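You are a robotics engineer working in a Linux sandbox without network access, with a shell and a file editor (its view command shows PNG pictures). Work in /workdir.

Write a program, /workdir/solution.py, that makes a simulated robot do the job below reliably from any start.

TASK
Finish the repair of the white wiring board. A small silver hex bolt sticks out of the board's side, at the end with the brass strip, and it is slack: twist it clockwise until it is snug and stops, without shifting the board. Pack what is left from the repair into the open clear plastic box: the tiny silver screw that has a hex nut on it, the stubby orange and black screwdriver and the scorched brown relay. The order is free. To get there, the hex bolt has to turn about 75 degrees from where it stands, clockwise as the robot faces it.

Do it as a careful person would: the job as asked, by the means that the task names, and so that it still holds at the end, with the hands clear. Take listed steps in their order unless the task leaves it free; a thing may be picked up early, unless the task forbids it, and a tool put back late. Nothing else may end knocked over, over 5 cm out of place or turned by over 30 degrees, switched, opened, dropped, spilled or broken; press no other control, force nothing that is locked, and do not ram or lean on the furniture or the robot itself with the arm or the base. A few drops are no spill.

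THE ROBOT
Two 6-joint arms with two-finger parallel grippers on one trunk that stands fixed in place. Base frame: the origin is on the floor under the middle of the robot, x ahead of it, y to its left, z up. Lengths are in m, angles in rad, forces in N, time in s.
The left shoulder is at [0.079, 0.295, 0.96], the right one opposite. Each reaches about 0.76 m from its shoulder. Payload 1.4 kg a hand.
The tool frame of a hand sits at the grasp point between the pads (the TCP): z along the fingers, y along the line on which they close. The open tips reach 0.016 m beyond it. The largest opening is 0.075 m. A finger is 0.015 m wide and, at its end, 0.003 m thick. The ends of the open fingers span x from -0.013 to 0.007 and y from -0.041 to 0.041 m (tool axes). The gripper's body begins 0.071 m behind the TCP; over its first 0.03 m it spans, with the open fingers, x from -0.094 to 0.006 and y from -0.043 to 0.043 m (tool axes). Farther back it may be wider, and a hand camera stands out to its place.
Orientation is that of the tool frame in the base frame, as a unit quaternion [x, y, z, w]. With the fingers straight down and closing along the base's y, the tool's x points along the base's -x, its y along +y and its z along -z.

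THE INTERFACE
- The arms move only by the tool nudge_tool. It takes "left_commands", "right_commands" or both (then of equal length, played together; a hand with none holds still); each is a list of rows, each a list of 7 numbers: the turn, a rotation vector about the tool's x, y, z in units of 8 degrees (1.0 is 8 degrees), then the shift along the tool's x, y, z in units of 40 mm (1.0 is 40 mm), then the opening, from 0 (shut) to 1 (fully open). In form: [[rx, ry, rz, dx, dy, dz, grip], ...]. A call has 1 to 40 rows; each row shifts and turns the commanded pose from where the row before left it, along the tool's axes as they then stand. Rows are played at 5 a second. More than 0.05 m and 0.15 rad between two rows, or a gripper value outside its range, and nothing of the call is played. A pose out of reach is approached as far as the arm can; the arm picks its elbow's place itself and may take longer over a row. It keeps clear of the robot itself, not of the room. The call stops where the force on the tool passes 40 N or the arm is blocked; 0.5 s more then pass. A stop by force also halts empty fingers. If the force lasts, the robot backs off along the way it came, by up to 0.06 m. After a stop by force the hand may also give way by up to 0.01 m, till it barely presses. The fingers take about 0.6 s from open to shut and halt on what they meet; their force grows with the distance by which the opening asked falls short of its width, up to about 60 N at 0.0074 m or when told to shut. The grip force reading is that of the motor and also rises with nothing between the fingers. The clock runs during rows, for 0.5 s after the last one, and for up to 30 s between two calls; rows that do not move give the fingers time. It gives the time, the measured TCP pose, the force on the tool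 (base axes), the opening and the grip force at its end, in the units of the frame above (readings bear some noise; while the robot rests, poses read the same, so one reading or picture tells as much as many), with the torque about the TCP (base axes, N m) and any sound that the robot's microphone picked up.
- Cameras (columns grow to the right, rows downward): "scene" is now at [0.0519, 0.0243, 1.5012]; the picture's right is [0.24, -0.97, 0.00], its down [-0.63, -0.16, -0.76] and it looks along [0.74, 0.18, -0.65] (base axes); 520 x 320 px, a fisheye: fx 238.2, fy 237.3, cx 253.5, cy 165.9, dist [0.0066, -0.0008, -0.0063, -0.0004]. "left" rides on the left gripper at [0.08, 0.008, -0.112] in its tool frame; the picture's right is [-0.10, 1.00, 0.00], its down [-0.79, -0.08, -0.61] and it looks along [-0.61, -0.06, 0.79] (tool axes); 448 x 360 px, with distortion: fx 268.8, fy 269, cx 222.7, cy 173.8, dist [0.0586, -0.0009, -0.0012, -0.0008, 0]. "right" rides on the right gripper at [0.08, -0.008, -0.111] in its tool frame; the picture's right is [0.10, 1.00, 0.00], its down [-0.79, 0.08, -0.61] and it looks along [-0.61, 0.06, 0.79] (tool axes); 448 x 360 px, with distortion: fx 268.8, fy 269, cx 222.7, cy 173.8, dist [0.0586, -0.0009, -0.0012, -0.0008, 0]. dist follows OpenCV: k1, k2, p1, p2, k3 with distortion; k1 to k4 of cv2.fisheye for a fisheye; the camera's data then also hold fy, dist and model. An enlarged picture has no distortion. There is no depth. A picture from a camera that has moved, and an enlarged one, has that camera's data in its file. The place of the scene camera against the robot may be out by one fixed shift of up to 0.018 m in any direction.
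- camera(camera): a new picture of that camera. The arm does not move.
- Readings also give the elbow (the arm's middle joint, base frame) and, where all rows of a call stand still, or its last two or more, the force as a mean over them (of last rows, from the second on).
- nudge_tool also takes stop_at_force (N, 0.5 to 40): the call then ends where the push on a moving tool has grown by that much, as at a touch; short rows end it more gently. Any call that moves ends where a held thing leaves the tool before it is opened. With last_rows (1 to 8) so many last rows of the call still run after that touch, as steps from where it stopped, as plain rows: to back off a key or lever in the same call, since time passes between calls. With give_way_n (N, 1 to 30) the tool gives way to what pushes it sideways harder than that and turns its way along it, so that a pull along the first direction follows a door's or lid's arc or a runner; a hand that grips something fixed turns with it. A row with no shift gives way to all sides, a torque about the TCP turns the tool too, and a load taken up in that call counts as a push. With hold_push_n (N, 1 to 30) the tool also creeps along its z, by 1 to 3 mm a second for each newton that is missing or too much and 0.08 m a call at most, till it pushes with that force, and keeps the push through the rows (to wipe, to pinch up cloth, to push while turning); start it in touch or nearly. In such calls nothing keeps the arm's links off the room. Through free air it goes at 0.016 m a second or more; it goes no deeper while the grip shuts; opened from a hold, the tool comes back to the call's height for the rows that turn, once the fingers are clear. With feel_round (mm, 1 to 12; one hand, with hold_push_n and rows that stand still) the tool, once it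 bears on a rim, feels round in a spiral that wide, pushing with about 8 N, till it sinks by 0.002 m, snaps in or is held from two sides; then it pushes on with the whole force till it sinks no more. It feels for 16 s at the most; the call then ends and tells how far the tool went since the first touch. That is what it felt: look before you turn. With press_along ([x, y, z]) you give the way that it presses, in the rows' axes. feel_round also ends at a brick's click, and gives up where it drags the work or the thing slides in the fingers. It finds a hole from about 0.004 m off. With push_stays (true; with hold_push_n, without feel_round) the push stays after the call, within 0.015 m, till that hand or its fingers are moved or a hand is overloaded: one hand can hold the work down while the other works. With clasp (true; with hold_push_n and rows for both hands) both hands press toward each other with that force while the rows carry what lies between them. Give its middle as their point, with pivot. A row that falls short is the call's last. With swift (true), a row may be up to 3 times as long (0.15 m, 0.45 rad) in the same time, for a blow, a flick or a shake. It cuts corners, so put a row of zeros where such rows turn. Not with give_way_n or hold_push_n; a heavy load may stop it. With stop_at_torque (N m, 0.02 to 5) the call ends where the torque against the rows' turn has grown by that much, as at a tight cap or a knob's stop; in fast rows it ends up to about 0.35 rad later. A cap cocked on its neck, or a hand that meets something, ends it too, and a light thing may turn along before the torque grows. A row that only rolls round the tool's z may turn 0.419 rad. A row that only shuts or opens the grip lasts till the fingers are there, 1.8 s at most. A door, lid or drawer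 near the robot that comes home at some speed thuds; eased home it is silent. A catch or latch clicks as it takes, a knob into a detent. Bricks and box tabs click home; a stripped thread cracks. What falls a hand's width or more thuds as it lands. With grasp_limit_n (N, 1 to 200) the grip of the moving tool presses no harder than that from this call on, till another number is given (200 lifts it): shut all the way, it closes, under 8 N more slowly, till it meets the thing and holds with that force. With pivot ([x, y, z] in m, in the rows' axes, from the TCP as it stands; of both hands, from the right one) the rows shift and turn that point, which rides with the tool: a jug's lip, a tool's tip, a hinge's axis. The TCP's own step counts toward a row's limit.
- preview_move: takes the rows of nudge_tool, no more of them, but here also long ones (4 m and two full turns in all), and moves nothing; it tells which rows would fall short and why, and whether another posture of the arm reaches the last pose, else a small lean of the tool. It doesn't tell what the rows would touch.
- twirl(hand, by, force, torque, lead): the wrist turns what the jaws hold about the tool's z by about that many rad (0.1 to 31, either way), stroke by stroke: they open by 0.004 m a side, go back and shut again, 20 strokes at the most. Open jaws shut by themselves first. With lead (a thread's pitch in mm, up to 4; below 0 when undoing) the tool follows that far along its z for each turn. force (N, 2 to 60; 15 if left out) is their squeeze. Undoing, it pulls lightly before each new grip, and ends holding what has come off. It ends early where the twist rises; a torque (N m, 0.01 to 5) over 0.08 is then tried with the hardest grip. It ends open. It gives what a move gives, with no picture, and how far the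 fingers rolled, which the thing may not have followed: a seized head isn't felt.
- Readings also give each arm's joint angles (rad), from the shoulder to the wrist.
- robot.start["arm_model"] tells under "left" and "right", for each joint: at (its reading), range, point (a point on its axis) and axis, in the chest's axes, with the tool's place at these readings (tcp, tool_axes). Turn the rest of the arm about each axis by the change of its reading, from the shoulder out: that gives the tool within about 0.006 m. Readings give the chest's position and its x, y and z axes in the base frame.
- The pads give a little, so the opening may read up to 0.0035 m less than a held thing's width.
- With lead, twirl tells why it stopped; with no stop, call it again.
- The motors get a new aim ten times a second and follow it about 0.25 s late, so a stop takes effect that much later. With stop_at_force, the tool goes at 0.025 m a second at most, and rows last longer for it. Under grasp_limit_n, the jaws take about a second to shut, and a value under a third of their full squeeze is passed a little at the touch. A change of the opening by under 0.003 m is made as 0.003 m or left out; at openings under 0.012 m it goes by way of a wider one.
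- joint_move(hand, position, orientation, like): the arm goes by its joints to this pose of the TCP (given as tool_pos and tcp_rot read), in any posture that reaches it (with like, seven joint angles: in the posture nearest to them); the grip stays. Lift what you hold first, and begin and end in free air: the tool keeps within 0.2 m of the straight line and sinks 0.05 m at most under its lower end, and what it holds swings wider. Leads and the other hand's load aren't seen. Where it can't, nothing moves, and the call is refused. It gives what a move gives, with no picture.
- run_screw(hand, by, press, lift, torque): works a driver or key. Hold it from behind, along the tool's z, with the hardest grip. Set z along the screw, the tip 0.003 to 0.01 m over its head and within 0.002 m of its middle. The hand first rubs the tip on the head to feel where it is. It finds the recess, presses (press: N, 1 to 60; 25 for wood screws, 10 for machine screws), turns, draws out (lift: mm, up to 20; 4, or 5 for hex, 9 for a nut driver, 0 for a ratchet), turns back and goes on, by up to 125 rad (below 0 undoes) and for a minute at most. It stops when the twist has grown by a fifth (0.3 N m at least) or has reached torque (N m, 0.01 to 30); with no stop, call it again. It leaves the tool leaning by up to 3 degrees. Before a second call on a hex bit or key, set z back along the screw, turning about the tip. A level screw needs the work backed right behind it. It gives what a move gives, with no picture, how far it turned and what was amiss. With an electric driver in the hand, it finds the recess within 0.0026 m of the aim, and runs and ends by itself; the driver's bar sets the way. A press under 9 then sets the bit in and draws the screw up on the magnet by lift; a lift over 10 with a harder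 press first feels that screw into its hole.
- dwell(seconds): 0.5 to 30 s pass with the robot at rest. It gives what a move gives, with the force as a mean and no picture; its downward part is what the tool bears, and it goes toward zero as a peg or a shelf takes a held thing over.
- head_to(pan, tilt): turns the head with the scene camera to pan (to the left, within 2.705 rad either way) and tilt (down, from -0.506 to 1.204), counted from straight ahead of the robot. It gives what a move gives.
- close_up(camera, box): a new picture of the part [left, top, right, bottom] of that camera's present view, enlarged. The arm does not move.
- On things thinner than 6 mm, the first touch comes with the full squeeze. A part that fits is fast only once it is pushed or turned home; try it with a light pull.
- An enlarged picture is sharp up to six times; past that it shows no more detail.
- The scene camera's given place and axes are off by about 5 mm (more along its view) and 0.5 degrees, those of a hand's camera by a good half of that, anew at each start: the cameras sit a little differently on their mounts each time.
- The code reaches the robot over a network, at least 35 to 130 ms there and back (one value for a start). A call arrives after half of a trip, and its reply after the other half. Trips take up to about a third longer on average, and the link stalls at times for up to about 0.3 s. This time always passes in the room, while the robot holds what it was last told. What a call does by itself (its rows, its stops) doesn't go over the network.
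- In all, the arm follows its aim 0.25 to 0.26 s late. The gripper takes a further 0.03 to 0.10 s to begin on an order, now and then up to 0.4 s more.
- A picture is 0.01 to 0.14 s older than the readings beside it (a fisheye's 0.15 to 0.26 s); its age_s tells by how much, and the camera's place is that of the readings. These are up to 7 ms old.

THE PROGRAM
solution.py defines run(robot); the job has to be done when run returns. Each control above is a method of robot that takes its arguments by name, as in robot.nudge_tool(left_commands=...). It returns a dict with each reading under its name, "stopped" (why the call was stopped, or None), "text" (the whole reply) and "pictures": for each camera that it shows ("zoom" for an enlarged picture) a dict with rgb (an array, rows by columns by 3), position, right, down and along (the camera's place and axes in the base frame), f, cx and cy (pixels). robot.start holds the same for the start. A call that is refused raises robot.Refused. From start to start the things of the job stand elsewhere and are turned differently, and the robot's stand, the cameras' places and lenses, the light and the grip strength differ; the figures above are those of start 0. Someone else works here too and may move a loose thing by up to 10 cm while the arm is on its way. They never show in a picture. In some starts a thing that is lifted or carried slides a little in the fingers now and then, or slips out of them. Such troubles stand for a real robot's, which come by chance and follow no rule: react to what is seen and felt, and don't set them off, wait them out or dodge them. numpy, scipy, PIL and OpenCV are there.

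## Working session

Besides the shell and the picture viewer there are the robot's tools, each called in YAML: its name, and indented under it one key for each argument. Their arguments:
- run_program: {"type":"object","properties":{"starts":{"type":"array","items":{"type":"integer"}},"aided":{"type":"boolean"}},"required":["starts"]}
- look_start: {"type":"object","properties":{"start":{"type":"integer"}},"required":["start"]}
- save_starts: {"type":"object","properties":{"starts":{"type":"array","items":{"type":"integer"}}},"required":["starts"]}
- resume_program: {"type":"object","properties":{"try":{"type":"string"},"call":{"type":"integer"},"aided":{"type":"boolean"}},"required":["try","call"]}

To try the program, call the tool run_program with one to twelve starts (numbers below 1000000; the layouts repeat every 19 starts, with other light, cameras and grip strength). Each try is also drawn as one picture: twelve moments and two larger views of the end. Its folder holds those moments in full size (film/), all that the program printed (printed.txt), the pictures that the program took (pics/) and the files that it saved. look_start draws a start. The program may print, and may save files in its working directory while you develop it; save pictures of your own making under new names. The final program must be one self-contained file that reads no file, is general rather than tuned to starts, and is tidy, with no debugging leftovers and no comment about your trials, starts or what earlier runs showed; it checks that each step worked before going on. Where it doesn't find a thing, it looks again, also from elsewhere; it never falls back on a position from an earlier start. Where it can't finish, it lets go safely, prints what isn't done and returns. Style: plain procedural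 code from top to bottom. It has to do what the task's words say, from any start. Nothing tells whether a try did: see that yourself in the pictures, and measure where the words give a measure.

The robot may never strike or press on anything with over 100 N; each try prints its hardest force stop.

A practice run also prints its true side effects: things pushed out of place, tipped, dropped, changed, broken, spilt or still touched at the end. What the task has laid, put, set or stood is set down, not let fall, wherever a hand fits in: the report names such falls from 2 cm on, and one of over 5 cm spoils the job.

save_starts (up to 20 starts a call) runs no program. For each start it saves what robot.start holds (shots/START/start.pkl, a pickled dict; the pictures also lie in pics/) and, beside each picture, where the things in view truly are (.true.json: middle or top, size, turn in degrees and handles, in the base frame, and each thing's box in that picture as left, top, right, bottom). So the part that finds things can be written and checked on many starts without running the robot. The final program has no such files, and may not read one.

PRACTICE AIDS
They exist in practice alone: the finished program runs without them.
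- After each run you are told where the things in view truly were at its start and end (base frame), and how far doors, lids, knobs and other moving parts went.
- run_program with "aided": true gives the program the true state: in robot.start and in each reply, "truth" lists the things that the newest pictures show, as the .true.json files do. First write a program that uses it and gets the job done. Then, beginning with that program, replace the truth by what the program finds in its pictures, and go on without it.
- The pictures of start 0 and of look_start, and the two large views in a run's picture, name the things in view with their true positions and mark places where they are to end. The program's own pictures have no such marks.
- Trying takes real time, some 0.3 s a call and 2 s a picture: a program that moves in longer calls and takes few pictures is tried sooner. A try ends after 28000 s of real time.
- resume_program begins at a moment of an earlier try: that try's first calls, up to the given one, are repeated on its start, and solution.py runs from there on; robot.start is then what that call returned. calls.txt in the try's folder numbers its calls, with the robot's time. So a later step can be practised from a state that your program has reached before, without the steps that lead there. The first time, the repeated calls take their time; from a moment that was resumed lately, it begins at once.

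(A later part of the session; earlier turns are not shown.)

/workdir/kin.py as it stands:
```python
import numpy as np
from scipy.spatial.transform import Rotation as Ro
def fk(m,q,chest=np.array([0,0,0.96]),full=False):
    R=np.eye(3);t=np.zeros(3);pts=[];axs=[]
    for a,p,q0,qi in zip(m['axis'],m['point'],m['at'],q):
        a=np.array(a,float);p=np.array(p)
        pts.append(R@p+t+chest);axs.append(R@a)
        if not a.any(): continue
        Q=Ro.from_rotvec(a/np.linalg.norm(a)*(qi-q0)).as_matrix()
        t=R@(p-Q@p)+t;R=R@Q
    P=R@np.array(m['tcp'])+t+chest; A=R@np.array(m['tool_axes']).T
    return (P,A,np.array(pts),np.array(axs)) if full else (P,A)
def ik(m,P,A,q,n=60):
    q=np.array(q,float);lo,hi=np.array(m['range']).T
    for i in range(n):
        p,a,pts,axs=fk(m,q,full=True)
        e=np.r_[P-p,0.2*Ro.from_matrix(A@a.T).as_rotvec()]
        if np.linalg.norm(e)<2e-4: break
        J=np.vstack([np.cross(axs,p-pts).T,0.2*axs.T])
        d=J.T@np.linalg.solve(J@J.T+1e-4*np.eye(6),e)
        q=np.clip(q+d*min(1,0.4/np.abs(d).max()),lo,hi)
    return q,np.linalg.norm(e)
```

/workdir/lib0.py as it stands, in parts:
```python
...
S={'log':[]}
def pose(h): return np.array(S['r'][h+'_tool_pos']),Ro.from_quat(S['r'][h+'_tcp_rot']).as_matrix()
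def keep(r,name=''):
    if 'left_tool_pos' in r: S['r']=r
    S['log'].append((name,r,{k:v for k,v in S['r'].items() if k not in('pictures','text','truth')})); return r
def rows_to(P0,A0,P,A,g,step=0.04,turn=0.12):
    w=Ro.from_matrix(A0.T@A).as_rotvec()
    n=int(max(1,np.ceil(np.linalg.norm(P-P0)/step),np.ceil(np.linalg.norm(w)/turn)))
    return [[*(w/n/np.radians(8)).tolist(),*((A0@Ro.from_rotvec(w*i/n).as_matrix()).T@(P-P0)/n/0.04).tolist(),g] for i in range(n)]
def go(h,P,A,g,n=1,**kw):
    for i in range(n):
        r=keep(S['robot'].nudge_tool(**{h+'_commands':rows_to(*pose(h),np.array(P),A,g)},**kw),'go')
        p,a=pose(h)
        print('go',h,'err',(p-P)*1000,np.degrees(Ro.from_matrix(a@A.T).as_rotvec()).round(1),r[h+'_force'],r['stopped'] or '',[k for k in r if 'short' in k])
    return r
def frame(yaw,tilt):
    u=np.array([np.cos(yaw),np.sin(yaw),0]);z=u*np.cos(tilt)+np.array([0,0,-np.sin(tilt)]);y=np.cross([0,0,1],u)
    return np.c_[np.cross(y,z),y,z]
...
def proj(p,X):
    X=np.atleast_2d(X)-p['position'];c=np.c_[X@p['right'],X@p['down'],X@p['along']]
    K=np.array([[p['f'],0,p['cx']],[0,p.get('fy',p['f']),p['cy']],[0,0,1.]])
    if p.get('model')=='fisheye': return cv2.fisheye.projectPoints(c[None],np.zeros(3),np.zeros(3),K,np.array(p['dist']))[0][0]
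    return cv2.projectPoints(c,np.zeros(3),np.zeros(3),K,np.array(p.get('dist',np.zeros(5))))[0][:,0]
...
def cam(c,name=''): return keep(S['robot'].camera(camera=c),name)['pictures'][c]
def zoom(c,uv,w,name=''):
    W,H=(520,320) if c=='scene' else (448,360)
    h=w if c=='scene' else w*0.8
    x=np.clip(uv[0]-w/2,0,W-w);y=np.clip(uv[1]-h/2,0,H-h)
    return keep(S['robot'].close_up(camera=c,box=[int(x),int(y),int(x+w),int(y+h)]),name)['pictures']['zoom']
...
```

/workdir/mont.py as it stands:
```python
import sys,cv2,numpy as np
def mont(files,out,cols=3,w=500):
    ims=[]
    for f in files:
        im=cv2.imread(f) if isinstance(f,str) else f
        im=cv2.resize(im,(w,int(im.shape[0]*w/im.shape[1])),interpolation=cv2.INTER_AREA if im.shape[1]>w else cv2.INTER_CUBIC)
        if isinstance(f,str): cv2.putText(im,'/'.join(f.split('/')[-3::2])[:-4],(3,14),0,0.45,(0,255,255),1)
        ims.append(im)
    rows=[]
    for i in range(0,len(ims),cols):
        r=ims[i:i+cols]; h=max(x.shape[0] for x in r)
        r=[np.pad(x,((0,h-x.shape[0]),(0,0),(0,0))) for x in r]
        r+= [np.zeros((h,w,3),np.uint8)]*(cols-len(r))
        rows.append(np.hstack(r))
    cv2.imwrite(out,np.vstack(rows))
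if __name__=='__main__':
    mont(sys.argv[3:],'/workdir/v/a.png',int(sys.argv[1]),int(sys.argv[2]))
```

View /workdir/v/a.png

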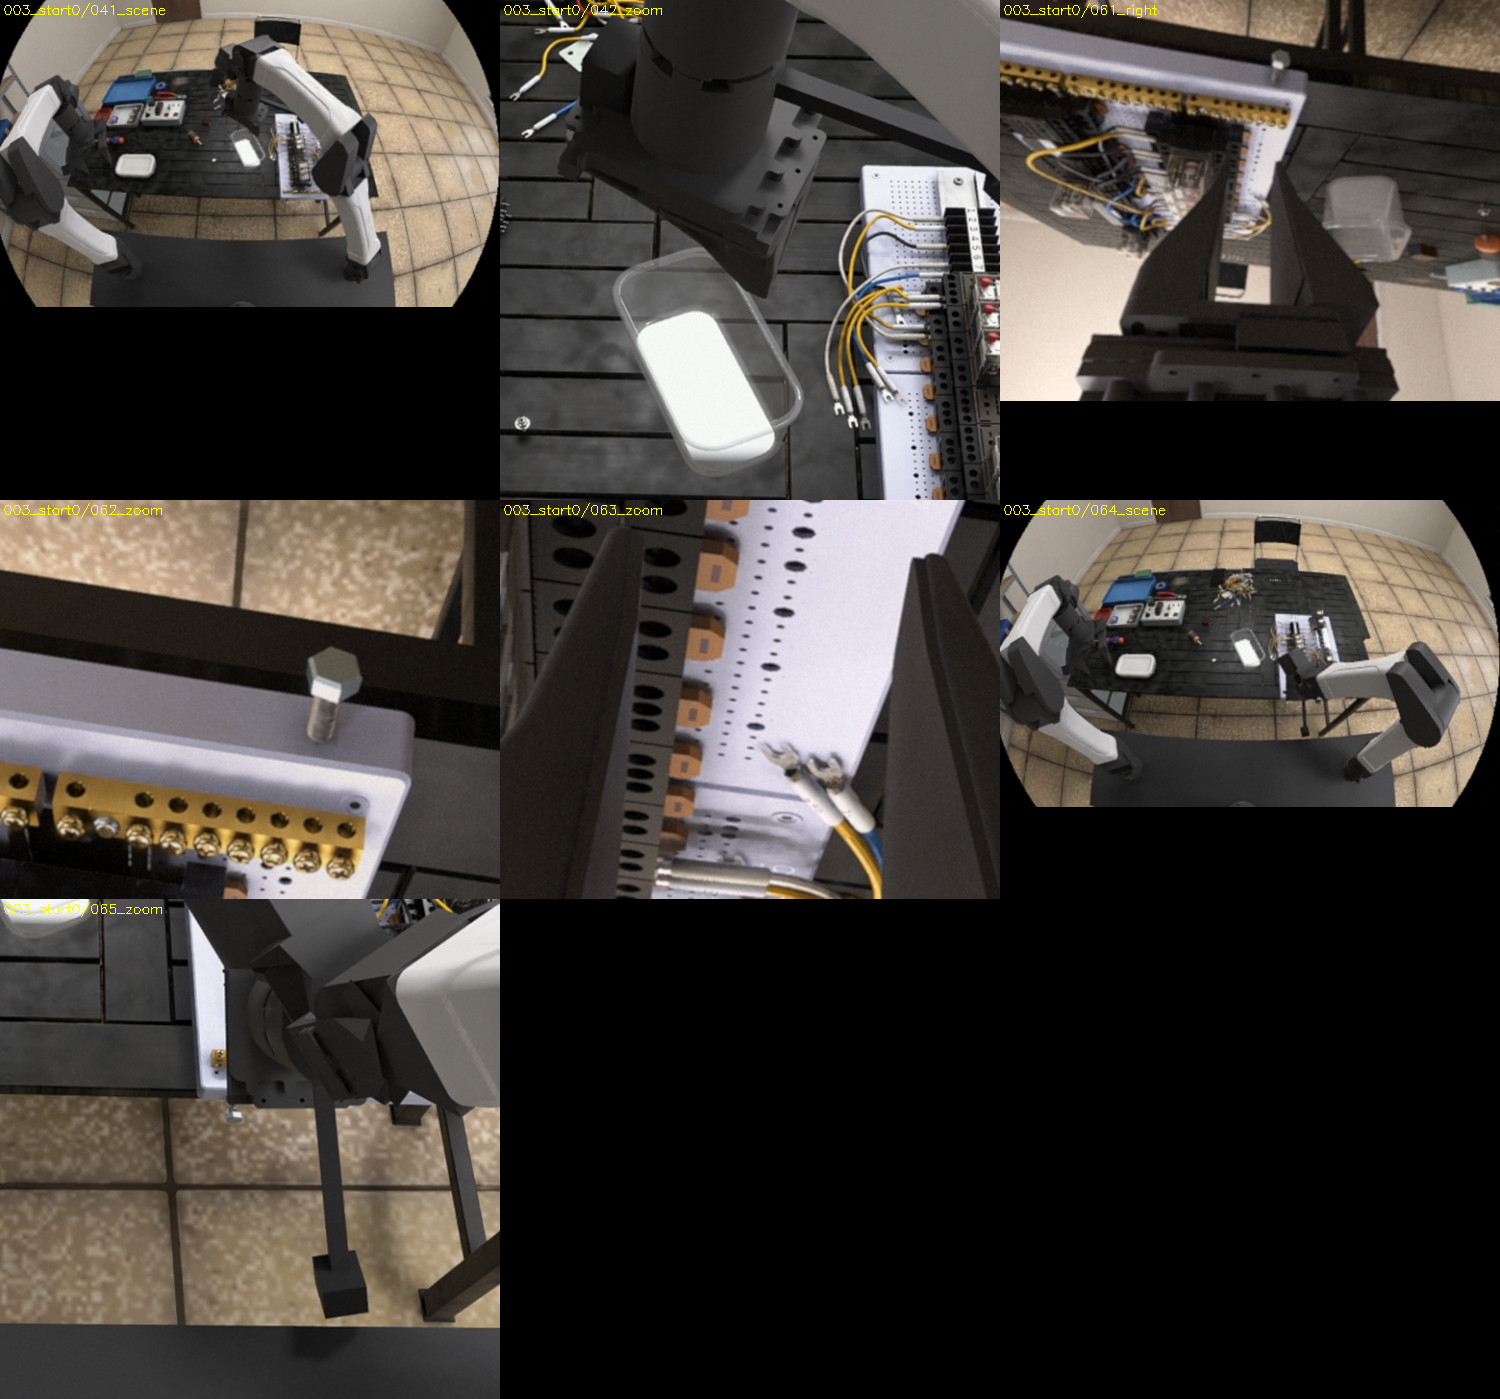

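```bash
cd /workdir; cat > /tmp/t4.py <<'E'
import sys;sys.path.insert(0,'/workdir')
from lib0 import *
import json
from scipy.optimize import least_squares
def moved(p,x,T):
    R=Ro.from_rotvec(x[:3]).as_matrix();q=dict(p)
    q['position']=T+R@(p['position']-T)+x[3:]
    for k in('right','down','along'):q[k]=R@p[k]
    return q
for s in range(19):
    d=pickle.load(open(f'shots/{s}/start.pkl','rb'))
    for c in ['left','right']:
        p=d['pictures'][c];th=[t for t in json.load(open(f'shots/{s}/pics/000_{c}.true.json'))['things'] if 'box' in t and min(t['box'])>1 and t['box'][2]<446 and max(t['box'][2]-t['box'][0],t['box'][3]-t['box'][1])<45]
        if len(th)<1: continue
        X=np.array([t['centre'] for t in th]);uv=np.array([[(t['box'][0]+t['box'][2])/2,(t['box'][1]+t['box'][3])/2] for t in th])
        e=uv-proj(p,X)
        print(s,c,len(th),np.median(e,0).round(1),e.std(0).round(1),round(p['f']),round(p['cx']),round(p['cy']))
log=pickle.load(open('runs/003_start0/log.pkl','rb'))
for n,r,s in log[-5:]: print(list(r['pictures']),[(t['name'],t.get('box')) for t in r['truth']][:3])
E
python3 /tmp/t4.py
```

```text
0 left 3 [-15.    1.1] [3.3 2.4] 269 223 174
0 right 10 [12.2 -1.3] [4.  4.6] 269 223 174
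1 left 3 [-4.3 -0.4] [1.7 0.9] 269 223 174
1 right 9 [5.6 0.5] [1.9 3.1] 269 223 174
2 left 3 [-10.    8.3] [1.6 0.8] 269 223 174
2 right 9 [2.7 4. ] [2.8 3.2] 269 223 174
3 left 13 [-2.1 -5.5] [1.5 1.7] 269 223 174
4 left 9 [  3.3 -25. ] [1.7 2.5] 269 223 174
5 left 3 [ 3.3 -2.8] [7.3 4.7] 269 223 174
5 right 11 [-7.3 -6.6] [5.7 4.6] 269 223 174
6 left 2 [-2.2  4.3] [0.2 0. ] 269 223 174
6 right 9 [4.7 7.6] [1.9 2.3] 269 223 174
7 left 8 [ -1.7 -17.9] [1.6 2.1] 269 223 174
7 right 10 [-2.1  0.9] [1.5 1.6] 269 223 174
8 left 2 [-5.5 -4.6] [1. 0.] 269 223 174
8 right 10 [-6.9 -6.3] [2.1 2.5] 269 223 174
9 left 3 [-2.5  1.8] [1.8 5.3] 269 223 174
9 right 11 [-0.1  4.8] [1.4 1. ] 269 223 174
10 left 13 [ -9.6 -14.6] [1.8 4.8] 269 223 174
10 right 12 [-7.2  1.3] [3.6 3.5] 269 223 174
11 left 9 [ 1.3 -1.6] [2.7 4.8] 269 223 174
11 right 1 [ 5.9 -5.1] [0. 0.] 269 223 174
12 left 2 [-3.   4.2] [0.3 0.4] 269 223 174
12 right 9 [-7. -7.] [2.1 1.2] 269 223 174
13 left 10 [ 4.1 -1.7] [3.3 7.1] 269 223 174
13 right 10 [-20.7 -12. ] [0.8 1.1] 269 223 174
14 left 14 [-1.4 -0.4] [1.4 1.3] 269 223 174
14 right 11 [-22.2   0.3] [4.9 1.5] 269 223 174
15 left 14 [3.9 1.2] [1.5 3.2] 269 223 174
15 right 13 [ 3.3 -9.4] [2.4 2.2] 269 223 174
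16 left 6 [8.  0.3] [2.2 1.8] 269 223 174
16 right 1 [-16.6   5.7] [0. 0.] 269 223 174
17 left 12 [ 2.  -9.3] [1.3 2.3] 269 223 174
18 left 5 [-15.8   2.4] [4.2 3. ] 269 223 174
['right'] [('hex bolt', None), ('spare screw with nut', None), ('lidded parts box', None)]
['zoom'] [('hex bolt', None), ('spare screw with nut', None), ('lidded parts box', None)]
['zoom'] [('hex bolt', None), ('spare screw with nut', None), ('lidded parts box', None)]
['scene'] [('hex bolt', None), ('spare screw with nut', None), ('lidded parts box', None)]
['zoom'] [('hex bolt', None), ('spare screw with nut', None), ('lidded parts box', None)]
```

```bash
cd /workdir
cat > e2.py <<'E'
def park(h,sg):
    c=np.array([0.06,0.3*sg,0]);p,a=pose(h);g=1.0
    b0=np.arctan2(p[1]-c[1],p[0]-c[0]);b1=sg*1.5;rows=[]
    P0,A0=p,a
    for t in (0.25,0.5,0.75,1):
        b=b0+(b1-b0)*t;P=c+[0.28*np.cos(b),0.28*np.sin(b),1.0];A=frame(b1*t,np.pi/2)
        rows+=rows_to(P0,A0,P,A,g,0.048,0.14);P0,A0=P,A
    r=keep(S['robot'].nudge_tool(**{h+'_commands':rows}),'park')
    if any('reach' in k for k in r) or r['stopped']:print(r['text'])
def main(robot):
    park('left',1);park('right',-1)
    keep(robot.head_to(pan=0.3,tilt=0.98))
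    p=cam('scene','wide')
    for v in (60,160,260):
        for u in (110,210,310,410):
            if (u,v) in((110,260),): continue
            zoom('scene',(u,v),110,'tile')
E
cat > e3.py <<'E'
def main2(robot):
    go('right',[0.40,-0.13,0.95],frame(0.5,np.pi/2),0.0,2)
    A=frame(0.5-np.pi/2,np.radians(50));pr,ar=pose('right')
    c=pr+ar[:,1]*0.26+ar[:,0]*-0.02+[0,0,0.05]
    go('left',c-A@np.array([0.08,0.008,-0.112])+[0,0,0.0],A,1.0,2)
    p=cam('left','side');zoom('left',proj(p,pr+[0,0,0.04])[0],190,'side')
    for g in (0,0.3,0.6,1.0):
        keep(robot.nudge_tool(right_commands=[[0,0,0,0,0,0,g]]*3));cam('right','own')
    go('right',[0.40,-0.13,0.95],frame(0.5+np.pi/2*0.98,np.pi/2),0.4,2)
    p=cam('left','side');zoom('left',proj(p,pr+[0,0,0.04])[0],190,'side')
m1=main
def main(robot):
    m1(robot);main2(robot)
E
cat lib0.py e2.py e3.py > solution.py
```

```text
(no output)
```

run_program:
  starts: [14]
  aided: true

```text
start 14: the program ran to its end; ended at 29 s after 33 calls; force stops 0; side effects: none; picture: runs/004_start14/film.png
truly, at the start (base frame, m): hex bolt middle [0.328, 0.18, 0.714], turned to 75.0 degrees (shut 0.0, open 1800.0); lidded parts box middle [0.325, 0.43, 0.735], turned 133.0 degrees; scorched relay middle [0.298, 0.66, 0.716], turned 121.0 degrees; half-connected wire middle [0.448, 0.38, 0.732], turned -128.0 degrees; yellow wire length middle [0.469, 0.39, 0.742], turned to 0.0 degrees (shut 0.0, open 110.0); half-connected wire middle [0.459, 0.402, 0.731], turned -128.0 degrees; yellow wire length middle [0.472, 0.398, 0.74], turned to 0.0 degrees (shut 0.0, open 110.0); plug-in relay middle [0.409, 0.196, 0.767], turned -128.0 degrees; half-connected wire middle [0.44, 0.384, 0.723],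 turned -128.0 degrees; half-connected wire middle [0.453, 0.392, 0.729], turned -128.0 degrees; white wire length middle [0.464, 0.391, 0.731], turned to -0.0 degrees (shut 0.0, open 110.0); half-connected wire middle [0.465, 0.416, 0.725], turned -128.0 degrees; blue wire length middle [0.438, 0.357, 0.725], turned to 0.0 degrees (shut 0.0, open 110.0); yellow wire length middle [0.435, 0.388, 0.715], turned to 0.0 degrees (shut 0.0, open 110.0); yellow wire length middle [0.456, 0.145, 0.757], turned to 0.0 degrees (shut 0.0, open 110.0); yellow wire length middle [0.468, 0.4, 0.728], turned to -0.0 degrees (shut 0.0, open 110.0)
truly, at the end (base frame, m): lidded parts box middle [0.325, 0.43, 0.735], turned 133.0 degrees; yellow wire length middle [0.488, 0.132, 0.767], turned to 0.0 degrees (shut 0.0, open 110.0); yellow wire length middle [0.456, 0.145, 0.757], turned to 0.0 degrees (shut 0.0, open 110.0); plug-in relay middle [0.409, 0.196, 0.767], turned -128.0 degrees; board wire middle [0.492, 0.152, 0.761], turned -128.0 degrees; yellow wire length middle [0.439, 0.167, 0.744], turned to -0.0 degrees (shut 0.0, open 110.0); eighth rear relay base middle [0.493, 0.122, 0.738], slid to -0.0 (shut 0.0, open 0.0); board wire middle [0.515, 0.146, 0.77], turned -128.0 degrees; plug-in relay middle [0.423, 0.214, 0.767], turned -128.0 degrees; black wire length middle [0.453, 0.167, 0.734], turned to 0.0 degrees (shut 0.0, open 110.0); black wire length middle [0.48, 0.165, 0.744], turned to 0.0 degrees (shut 0.0, open 110.0); short clear terminal cover middle [0.522, 0.136, 0.75], turned -128.0 degrees; ninth front relay base middle [0.409, 0.196, 0.739], slid to 0.0 (shut 0.0, open 0.0); black wire length middle [0.453, 0.185, 0.744], turned to -0.1 degrees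 (shut 0.0, open 110.0); black wire length middle [0.508, 0.17, 0.762], turned to -0.0 degrees (shut 0.0, open 110.0); black wire length middle [0.458, 0.192, 0.744], turned to -0.0 degrees (shut 0.0, open 110.0)
truly, parts that move: hex bolt turns from 0 (shut) to 1800 (open) degrees: 75 at the start, 75 to 75 on the way, 75 at the end; yellow wire length turns from 0 (shut) to 110 (open) degrees: 0 at the start, 0 to 0 on the way, 0 at the end; yellow wire length turns from 0 (shut) to 110 (open) degrees: 0 at the start, 0 to 0 on the way, 0 at the end; white wire length turns from 0 (shut) to 110 (open) degrees: -0 at the start, -0 to -0 on the way, -0 at the end; blue wire length turns from 0 (shut) to 110 (open) degrees: 0 at the start, 0 to 0 on the way, 0 at the end; yellow wire length turns from 0 (shut) to 110 (open) degrees: 0 at the start, 0 to 0 on the way, 0 at the end; yellow wire length turns from 0 (shut) to 110 (open) degrees: 0 at the start, 0 to 0 on the way, 0 at the end; yellow wire length turns from 0 (shut) to 110 (open) degrees: -0 at the start, -0 to -0 on the way, -0 at the end
go right err [-0.1 -1.   5.2] [ 0.4 -0.6 -0.4] [-8.7, -4.0, -3.4]  []
go right err [ 0.1  1.1 -0.2] [-0.1  0.1  0.2] [-9.3, -5.9, -3.6]  []
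go left err [ 1.9484  9.064  -0.4033] [0.1 0.4 1.3] [-4.7, 5.0, -2.6]  []
go left err [-1.1516 -0.236  -1.4033] [ 0.1  0.1 -0.4] [-4.8, 5.5, -1.4]  []
go right err [-0.6 -0.2 -6.1] [-0.4  0.8  0.1] [6.5, 4.3, 2.1]  []
go right err [-1.1 -0.4 -1.2] [-0.1  0.2  0.2] [2.4, 1.1, -0.7]  []
```

```bash
cd /workdir; cat > ortho.py <<'E'
from lib0 import *
def ortho(pics,x0=0.05,x1=0.95,y0=-0.55,y1=0.85,res=0.001,z=0.705):
    xs=np.arange(x1,x0,-res);ys=np.arange(y1,y0,-res)
    X=np.stack([*np.meshgrid(xs,ys,indexing='ij'),np.full((len(xs),len(ys)),z)],-1)
    out=np.zeros(X.shape,np.uint8)
    for p in pics:
        if 'dist' in p: uv=proj(p,X.reshape(-1,3)).reshape(*X.shape[:2],2).astype(np.float32)
        else:
            D=X-p['position'];d=D@p['along'];uv=np.stack([D@p['right']/d*p['f']+p['cx'],D@p['down']/d*p['f']+p['cy']],-1).astype(np.float32)
        h,w=p['rgb'].shape[:2];m=(uv[...,0]>0)&(uv[...,0]<w-1)&(uv[...,1]>0)&(uv[...,1]<h-1)
        out[m]=cv2.remap(p['rgb'],uv[...,0],uv[...,1],cv2.INTER_LINEAR)[m]
    return out
def pics(log,name): return [list(r['pictures'].values())[0] for n,r,s in log if n==name]
E
python3 - <<'E'
from ortho import *
from mont import mont
log=pickle.load(open('runs/004_start14/log.pkl','rb'))
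T=pics(log,'tile');print([(round(p['f']),round(p['cx']),round(p['cy']),p['along'],p['rgb'].shape) for p in T[:4]])
o=ortho(pics(log,'wide')+T,y0=-0.3,y1=0.95,x0=0.0);cv2.imwrite('v/b.png',o[:,:,::-1])
mont([p['rgb'][:,:,::-1].copy() for p in pics(log,'wide')+pics(log,'side')+pics(log,'own')],'v/a.png',3,500)
E
```

```text
[(494, 715, 608, array([ 0.5336,  0.1658, -0.8294]), (520, 520, 3)), (802, 448, 694, array([ 0.5336,  0.1658, -0.8293]), (520, 520, 3)), (778, 19, 689, array([ 0.5336,  0.1658, -0.8293]), (520, 520, 3)), (272, -63, 583, array([ 0.5336,  0.1658, -0.8293]), (520, 520, 3))]
```

View /workdir/v/b.png

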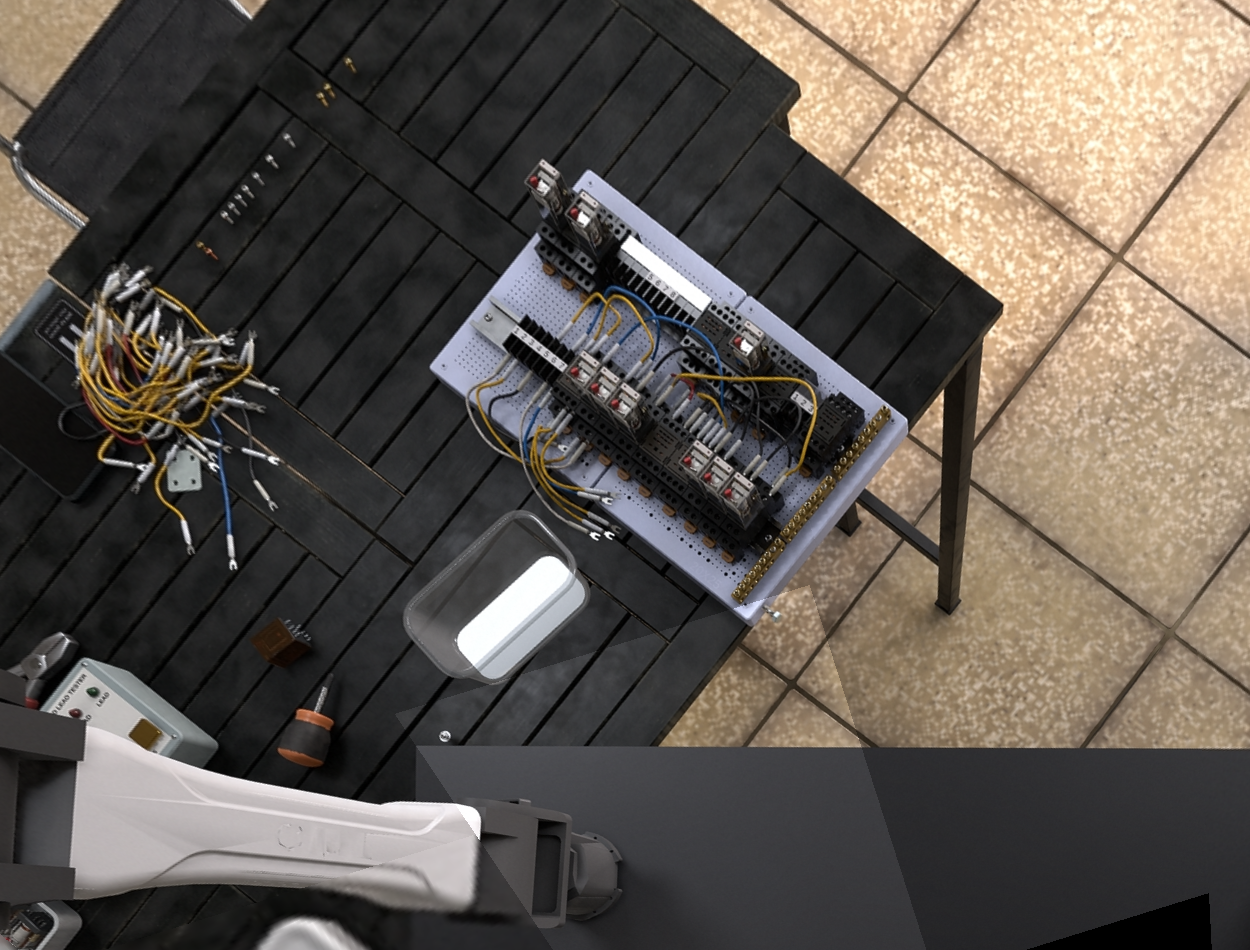

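View /workdir/v/a.png

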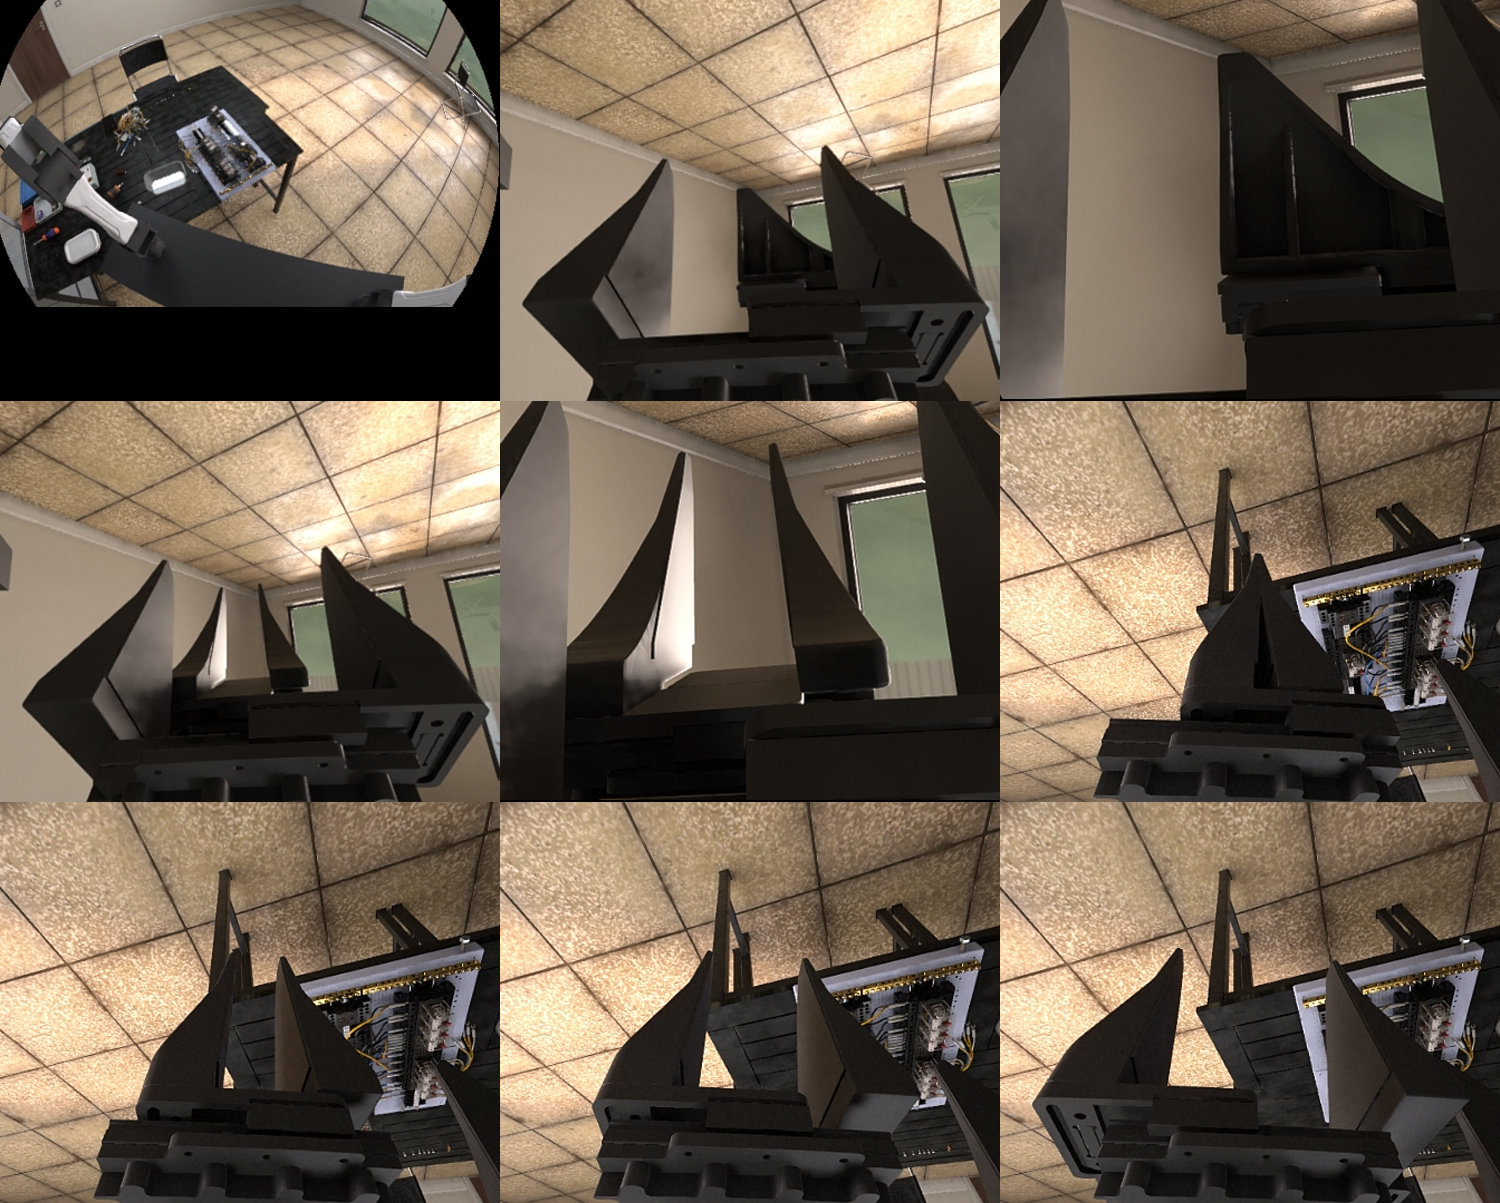

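```bash
cd /workdir; python3 - <<'E'
from ortho import *
log=pickle.load(open('runs/004_start14/log.pkl','rb'))
E=[(r,s) for n,r,s in log if n=='side']
outs=[]
for (r,s),ax in ((E[1],0),(E[3],1)):
    p=r['pictures']['zoom'];P=np.array(s['right_tool_pos']);A=Ro.from_quat(s['right_tcp_rot']).as_matrix()
    res=0.0002;a=np.arange(-0.085,0.065,res) ;z=np.arange(0.05,-0.08,-res)
    X=P+a[None,:,None]*A[:,ax]+z[:,None,None]*A[:,2]
    uv=proj(p,X.reshape(-1,3)).reshape(*X.shape[:2],2).astype(np.float32)
    o=cv2.remap(p['rgb'],uv[...,0],uv[...,1],cv2.INTER_CUBIC);o=(255*(o/255.)**0.55).astype(np.uint8)[:,:,::-1].copy()
    for v in np.arange(-0.08,0.065,0.01):
        c=int((v-a[0])/res);cv2.line(o,(c,0),(c,o.shape[0]),(0,200,0) if abs(v)>1e-6 else (0,0,255),1);cv2.putText(o,str(int(round(v*1000))),(c+1,12),0,0.4,(255,255,255))
        c=int((z[0]-v)/res);cv2.line(o,(0,c),(o.shape[1],c),(0,200,0) if abs(v)>1e-6 else (0,0,255),1);cv2.putText(o,str(int(round(v*1000))),(0,c-2),0,0.4,(255,255,255))
    outs.append(o);print(s['right_grip_width'],A.T@(p['position']-P))
cv2.imwrite('v/a.png',np.hstack(outs))
E
```

```text
0.0 [-0.0186  0.2599 -0.0485]
0.0304 [-0.2611 -0.0129 -0.0492]
```

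View /workdir/v/a.png

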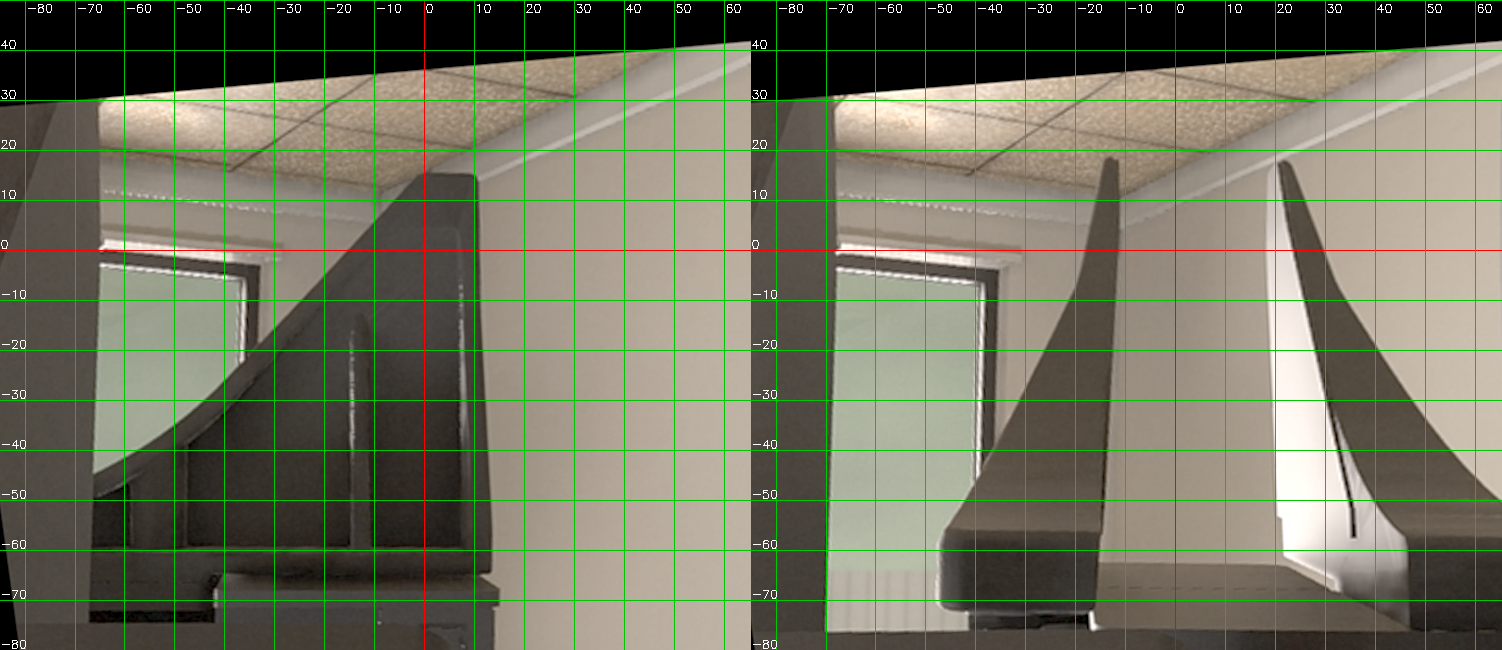

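```bash
cd /workdir
cat > ik2.py <<'E'
import numpy as np
def joints(hand,P,A):
    sg=1 if hand=='left' else -1
    z=A[...,2];W=P-0.0435*A[...,0]-0.1665*z-np.array([0.06,0.3*sg,0.96])
    b=np.arctan2(W[...,1],W[...,0]);c,s=np.cos(b),np.sin(b)
    zr,zn=z[...,0]*c+z[...,1]*s,z[...,1]*c-z[...,0]*s
    pitch=np.arctan2(zr,z[...,2])%(2*np.pi)
    r=np.hypot(W[...,0],W[...,1])-0.02-0.074*np.sin(pitch);h=W[...,2]-0.074*np.cos(pitch)
    L=np.hypot(r,h);bend=np.arccos(np.clip((L*L-0.264**2-0.2522**2)/(2*0.264*0.2522),-1,1))
    q1=np.arctan2(r,h)-np.arctan2(0.2522*np.sin(bend),0.264+0.2522*np.cos(bend))
    ax=np.stack([np.cos(pitch)*c,np.cos(pitch)*s,-np.sin(pitch)],-1)
    roll=np.arctan2((ax*A[...,1]).sum(-1),(ax*A[...,0]).sum(-1))
    return np.stack([-sg*b,q1,bend+0.24,pitch-q1-bend-0.24,np.pi/2-np.arcsin(zn),sg*roll],-1),L
E
python3 - <<'E'
from lib0 import *
from ik2 import *
for f in ['runs/003_start0','runs/004_start14']:
  log=pickle.load(open(f+'/log.pkl','rb'))
  for n,r,s in log:
    if n in('go','park'):
        for h in('left','right'):
            q,L=joints(h,np.array(s[h+'_tool_pos']),Ro.from_quat(s[h+'_tcp_rot']).as_matrix())
            d=q-np.array(s[h+'_joint angles'])[[0,1,3,4,5,6]]
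            if abs(d).max()>0.012:print(h,q.round(2),d.round(3))
E
cat > e4.py <<'E'
import re
def probe(h,way,step):
    P0,A0=pose(h);rows=[]
    for P,A in way:
        rows+=rows_to(P0,A0,np.array(P),A,0.3,0.2,0.5);P0,A0=np.array(P),A
    n=len(rows);rows+=[[0,0,0,*(A0.T@np.array(step)/0.04).tolist(),0.3]]*(40-n)
    t=S['robot'].preview_move(**{h+'_commands':rows})['text'];m=re.search(r'row (\d+)',t)
    if not m: return 'free',P0+np.array(step)*(40-n)
    k=int(m.group(1))-n
    P=P0+np.array(step)*k
    return k,P.round(3),(P+A0@[0.088,0.009*(1 if h=='left' else -1),-0.122]).round(3),re.search(r'\(row \d+: ([^;]*)',t).group(1)[:25]
def main(robot):
    for z in (0.70,0.72,0.74,0.76,0.78,0.8,0.82,0.84,0.86,0.88):
        A=frame(0,np.radians(60))
        print('x',z,probe('right',[([0.38,-0.1,0.95],frame(0,1.57)),([0.38,-0.1,z],A),([0.34,-0.1,z],A)],[-0.003,0,0]))
    for t in (45,50,55):
      A=frame(0,np.radians(t))
      print('up',t,probe('right',[([0.38,-0.17,0.95],frame(0,1.57)),([0.38,-0.17,0.714],A),([0.295,-0.17,0.714],A)],[0,0,0.003]))
    for z in (0.72,0.76):
      for yaw in (1.57,0.8,0):
        A=frame(yaw,1.57)
        print('y',z,yaw,probe('left',[([0.35,0.55,0.95],A),([0.35,0.55,z],A),([0.16,0.58,z],A)],[0,-0.005,0]))
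        print('x',z,yaw,probe('left',[([0.35,0.4,0.95],A),([0.32,0.4,z],A)],[-0.005,0,0]))
E
cat lib0.py e4.py > solution.py
```

```text
left [ 0.75  0.14  1.85  0.49  1.76 -0.23] [-0.    -0.002  0.002 -0.001  0.38   0.001]
left [ 0.77  0.15  1.83  0.48  1.76 -0.23] [-0.001 -0.002  0.003 -0.     0.385 -0.001]
left [ 0.77  0.15  1.83  0.48  1.76 -0.23] [-0.001 -0.002  0.003 -0.     0.385 -0.001]
left [ 0.77  0.15  1.83  0.48  1.76 -0.23] [-0.001 -0.002  0.003 -0.     0.385 -0.001]
```

run_program:
  starts: [1]
  aided: true

```text
start 1: the program ran to its end; ended at 2 s after 25 calls; force stops 0; side effects: none; picture: runs/005_start1/film.png
truly, at the start (base frame, m): hex bolt middle [0.307, -0.17, 0.714], turned to 75.0 degrees (shut 0.0, open 1800.0); spare screw with nut middle [0.506, 0.192, 0.712], turned -177.0 degrees; lidded parts box middle [0.51, -0.037, 0.735], turned -173.0 degrees; stubby screwdriver middle [0.577, 0.149, 0.721], turned -151.0 degrees; scorched relay middle [0.687, 0.126, 0.716], turned 65.0 degrees; plug-in relay middle [0.366, -0.227, 0.767], turned 176.0 degrees; plug-in relay middle [0.389, -0.229, 0.767], turned 176.0 degrees; plug-in relay middle [0.413, -0.23, 0.767], turned 176.0 degrees; ninth front relay base middle [0.366, -0.227, 0.739], slid to 0.0 (shut 0.0, open 0.0); eighth front relay base middle [0.389, -0.229, 0.739], slid to 0.0 (shut 0.0, open 0.0); seventh front relay base middle [0.413, -0.23, 0.739], slid to 0.0 (shut 0.0, open 0.0); yellow wire length middle [0.359, -0.268, 0.744], turned to -0.0 degrees (shut 0.0, open 110.0); sixth front relay base middle [0.439, -0.232, 0.738], slid to -0.0 (shut 0.0, open 0.0); black wire length middle [0.382, -0.27, 0.744], turned to -0.1 degrees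 (shut 0.0, open 110.0); black wire length middle [0.391, -0.271, 0.744], turned to -0.0 degrees (shut 0.0, open 110.0); yellow wire length middle [0.351, -0.295, 0.757], turned to 0.0 degrees (shut 0.0, open 110.0)
truly, at the end (base frame, m): hex bolt middle [0.307, -0.17, 0.714], turned to 75.0 degrees (shut 0.0, open 1800.0); spare screw with nut middle [0.506, 0.192, 0.712], turned -177.0 degrees; lidded parts box middle [0.51, -0.037, 0.735], turned -173.0 degrees; stubby screwdriver middle [0.577, 0.149, 0.721], turned -151.0 degrees; scorched relay middle [0.687, 0.126, 0.716], turned 65.0 degrees; plug-in relay middle [0.366, -0.227, 0.767], turned 176.0 degrees; plug-in relay middle [0.389, -0.229, 0.767], turned 176.0 degrees; plug-in relay middle [0.413, -0.23, 0.767], turned 176.0 degrees; ninth front relay base middle [0.366, -0.227, 0.739], slid to 0.0 (shut 0.0, open 0.0); eighth front relay base middle [0.389, -0.229, 0.739], slid to 0.0 (shut 0.0, open 0.0); seventh front relay base middle [0.413, -0.23, 0.739], slid to 0.0 (shut 0.0, open 0.0); yellow wire length middle [0.359, -0.268, 0.744], turned to -0.0 degrees (shut 0.0, open 110.0); sixth front relay base middle [0.439, -0.232, 0.738], slid to -0.0 (shut 0.0, open 0.0); black wire length middle [0.382, -0.27, 0.744], turned to -0.1 degrees (shut 0.0, open 110.0); black wire length middle [0.391, -0.271, 0.744], turned to -0.0 degrees (shut 0.0, open 110.0); yellow wire length middle [0.351, -0.295, 0.757], turned to 0.0 degrees (shut 0.0, open 110.0)
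truly, parts that move: hex bolt turns from 0 (shut) to 1800 (open) degrees: 75 at the start, 75 to 75 on the way, 75 at the end; ninth front relay base slides from 0 (shut) to 0 (open) mm: 0 at the start, 0 to 0 on the way, 0 at the end; eighth front relay base slides from 0 (shut) to 0 (open) mm: 0 at the start, 0 to 0 on the way, 0 at the end; seventh front relay base slides from 0 (shut) to 0 (open) mm: 0 at the start, 0 to 0 on the way, 0 at the end; yellow wire length turns from 0 (shut) to 110 (open) degrees: -0 at the start, -0 to -0 on the way, -0 at the end; sixth front relay base slides from 0 (shut) to 0 (open) mm: -0 at the start, -0 to -0 on the way, -0 at the end; black wire length turns from 0 (shut) to 110 (open) degrees: -0.1 at the start, -0.1 to -0.1 on the way, -0.1 at the end; black wire length turns from 0 (shut) to 110 (open) degrees: -0 at the start, -0 to -0 on the way, -0 at the end
x 0.7 (29, array([ 0.253, -0.1  ,  0.7  ]), array([ 0.116, -0.109,  0.762]), 'the arm would meet the ro')
x 0.72 (13, array([ 0.301, -0.1  ,  0.72 ]), array([ 0.164, -0.109,  0.782]), 'the arm would meet the ro')
x 0.74 (10, array([ 0.31, -0.1 ,  0.74]), array([ 0.173, -0.109,  0.802]), 'the arm would meet the ro')
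x 0.76 (10, array([ 0.31, -0.1 ,  0.76]), array([ 0.173, -0.109,  0.822]), 'the arm would meet the ro')
x 0.78 (10, array([ 0.31, -0.1 ,  0.78]), array([ 0.173, -0.109,  0.842]), 'the arm would meet the ro')
x 0.8 (10, array([ 0.31, -0.1 ,  0.8 ]), array([ 0.173, -0.109,  0.862]), 'the arm would meet the ro')
x 0.82 ('free', array([ 0.232, -0.1  ,  0.82 ]))
x 0.84 ('free', array([ 0.232, -0.1  ,  0.84 ]))
x 0.86 ('free', array([ 0.232, -0.1  ,  0.86 ]))
x 0.88 ('free', array([ 0.232, -0.1  ,  0.88 ]))
up 45 (12, array([ 0.295, -0.17 ,  0.75 ]), array([ 0.147, -0.179,  0.774]), 'the arm would meet the ro')
up 50 (9, array([ 0.295, -0.17 ,  0.741]), array([ 0.149, -0.179,  0.778]), 'the arm would meet the ro')
up 55 (5, array([ 0.295, -0.17 ,  0.729]), array([ 0.153, -0.179,  0.778]), 'the arm would meet the ro')
y 0.72 1.57 (10, array([0.16, 0.53, 0.72]), array([0.151, 0.442, 0.842]), 'the arm would meet the ro')
x 0.72 1.57 (24, array([0.2 , 0.4 , 0.72]), array([0.191, 0.312, 0.842]), 'the arm would meet the ro')
y 0.72 0.8 (16, array([0.16, 0.5 , 0.72]), array([0.092, 0.443, 0.842]), 'the arm would meet the ro')
x 0.72 0.8 (15, array([0.245, 0.4  , 0.72 ]), array([0.177, 0.343, 0.842]), 'the arm would meet the ro')
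y 0.72 0 (23, array([0.16 , 0.465, 0.72 ]), array([0.072, 0.474, 0.842]), 'the arm would meet the ro')
x 0.72 0 (12, array([0.26, 0.4 , 0.72]), array([0.172, 0.409, 0.842]), 'the arm would meet the ro')
y 0.76 1.57 (29, array([0.16 , 0.435, 0.76 ]), array([0.151, 0.347, 0.882]), 'the arm would meet the ro')
x 0.76 1.57 (20, array([0.22, 0.4 , 0.76]), array([0.211, 0.312, 0.882]), 'the arm would meet the ro')
y 0.76 0.8 (26, array([0.16, 0.45, 0.76]), array([0.092, 0.393, 0.882]), 'the arm would meet the ro')
x 0.76 0.8 (24, array([0.2 , 0.4 , 0.76]), array([0.132, 0.343, 0.882]), 'the arm would meet the ro')
y 0.76 0 (18, array([0.16, 0.49, 0.76]), array([0.072, 0.499, 0.882]), 'the arm would meet the ro')
x 0.76 0 (30, array([0.17, 0.4 , 0.76]), array([0.082, 0.409, 0.882]), 'the arm would meet the ro')
```

```bash
cd /workdir
cat >> ortho.py <<'E'
def rect(p,c,yaw,z,su,sv,res):
    u=np.array([np.cos(yaw),np.sin(yaw),0]);v=np.array([-u[1],u[0],0])
    a=np.arange(su[0],su[1],res);b=np.arange(sv[1],sv[0],-res)
    X=np.array([c[0],c[1],z])+a[None,:,None]*u+b[:,None,None]*v
    uv=proj(p,X.reshape(-1,3)).reshape(*X.shape[:2],2).astype(np.float32)
    return cv2.remap(p['rgb'],uv[...,0],uv[...,1],cv2.INTER_CUBIC)
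def ticks(o,su,sv,res,step=0.02):
    o=o[:,:,::-1].copy()
    for t in np.arange(-1,1,step):
        c=int(round((t-su[0])/res));cv2.line(o,(c,0),(c,o.shape[0]),(0,200,0),1);cv2.putText(o,str(int(round(t*1000))),(c+1,12),0,0.35,(0,255,255))
        c=int(round((sv[1]-t)/res));cv2.line(o,(0,c),(o.shape[1],c),(0,200,0),1);cv2.putText(o,str(int(round(t*1000))),(0,c-2),0,0.35,(0,255,255))
    return o
E
python3 - <<'E'
from ortho import *
log=pickle.load(open('runs/004_start14/log.pkl','rb'))
T=pics(log,'tile')
def mos(*a):
    o=None
    for p in T:
        r=rect(p,*a);o=r if o is None else np.where((r.min(2)>0)[...,None]&(o.min(2)==0)[...,None],r,o)
    return o
yaw=np.radians(52);H=np.array([0.328,0.18])-0.007*np.array([np.cos(yaw),np.sin(yaw)])
su,sv=(-0.04,0.46),(-0.27,0.09)
a=ticks(mos(H,yaw,0.723,su,sv,0.0006),su,sv,0.0006,0.04)
su,sv=(-0.11,0.11),(-0.07,0.07)
b=[ticks(mos([0.325,0.43],np.radians(133),z,su,sv,0.0004),su,sv,0.0004) for z in (0.766,0.706)]
b=np.vstack(b);a=np.pad(a,((0,b.shape[0]-a.shape[0]),(0,0),(0,0)))
cv2.imwrite('v/a.png',np.hstack([a,b]))
E
```

```text
(no output)
```

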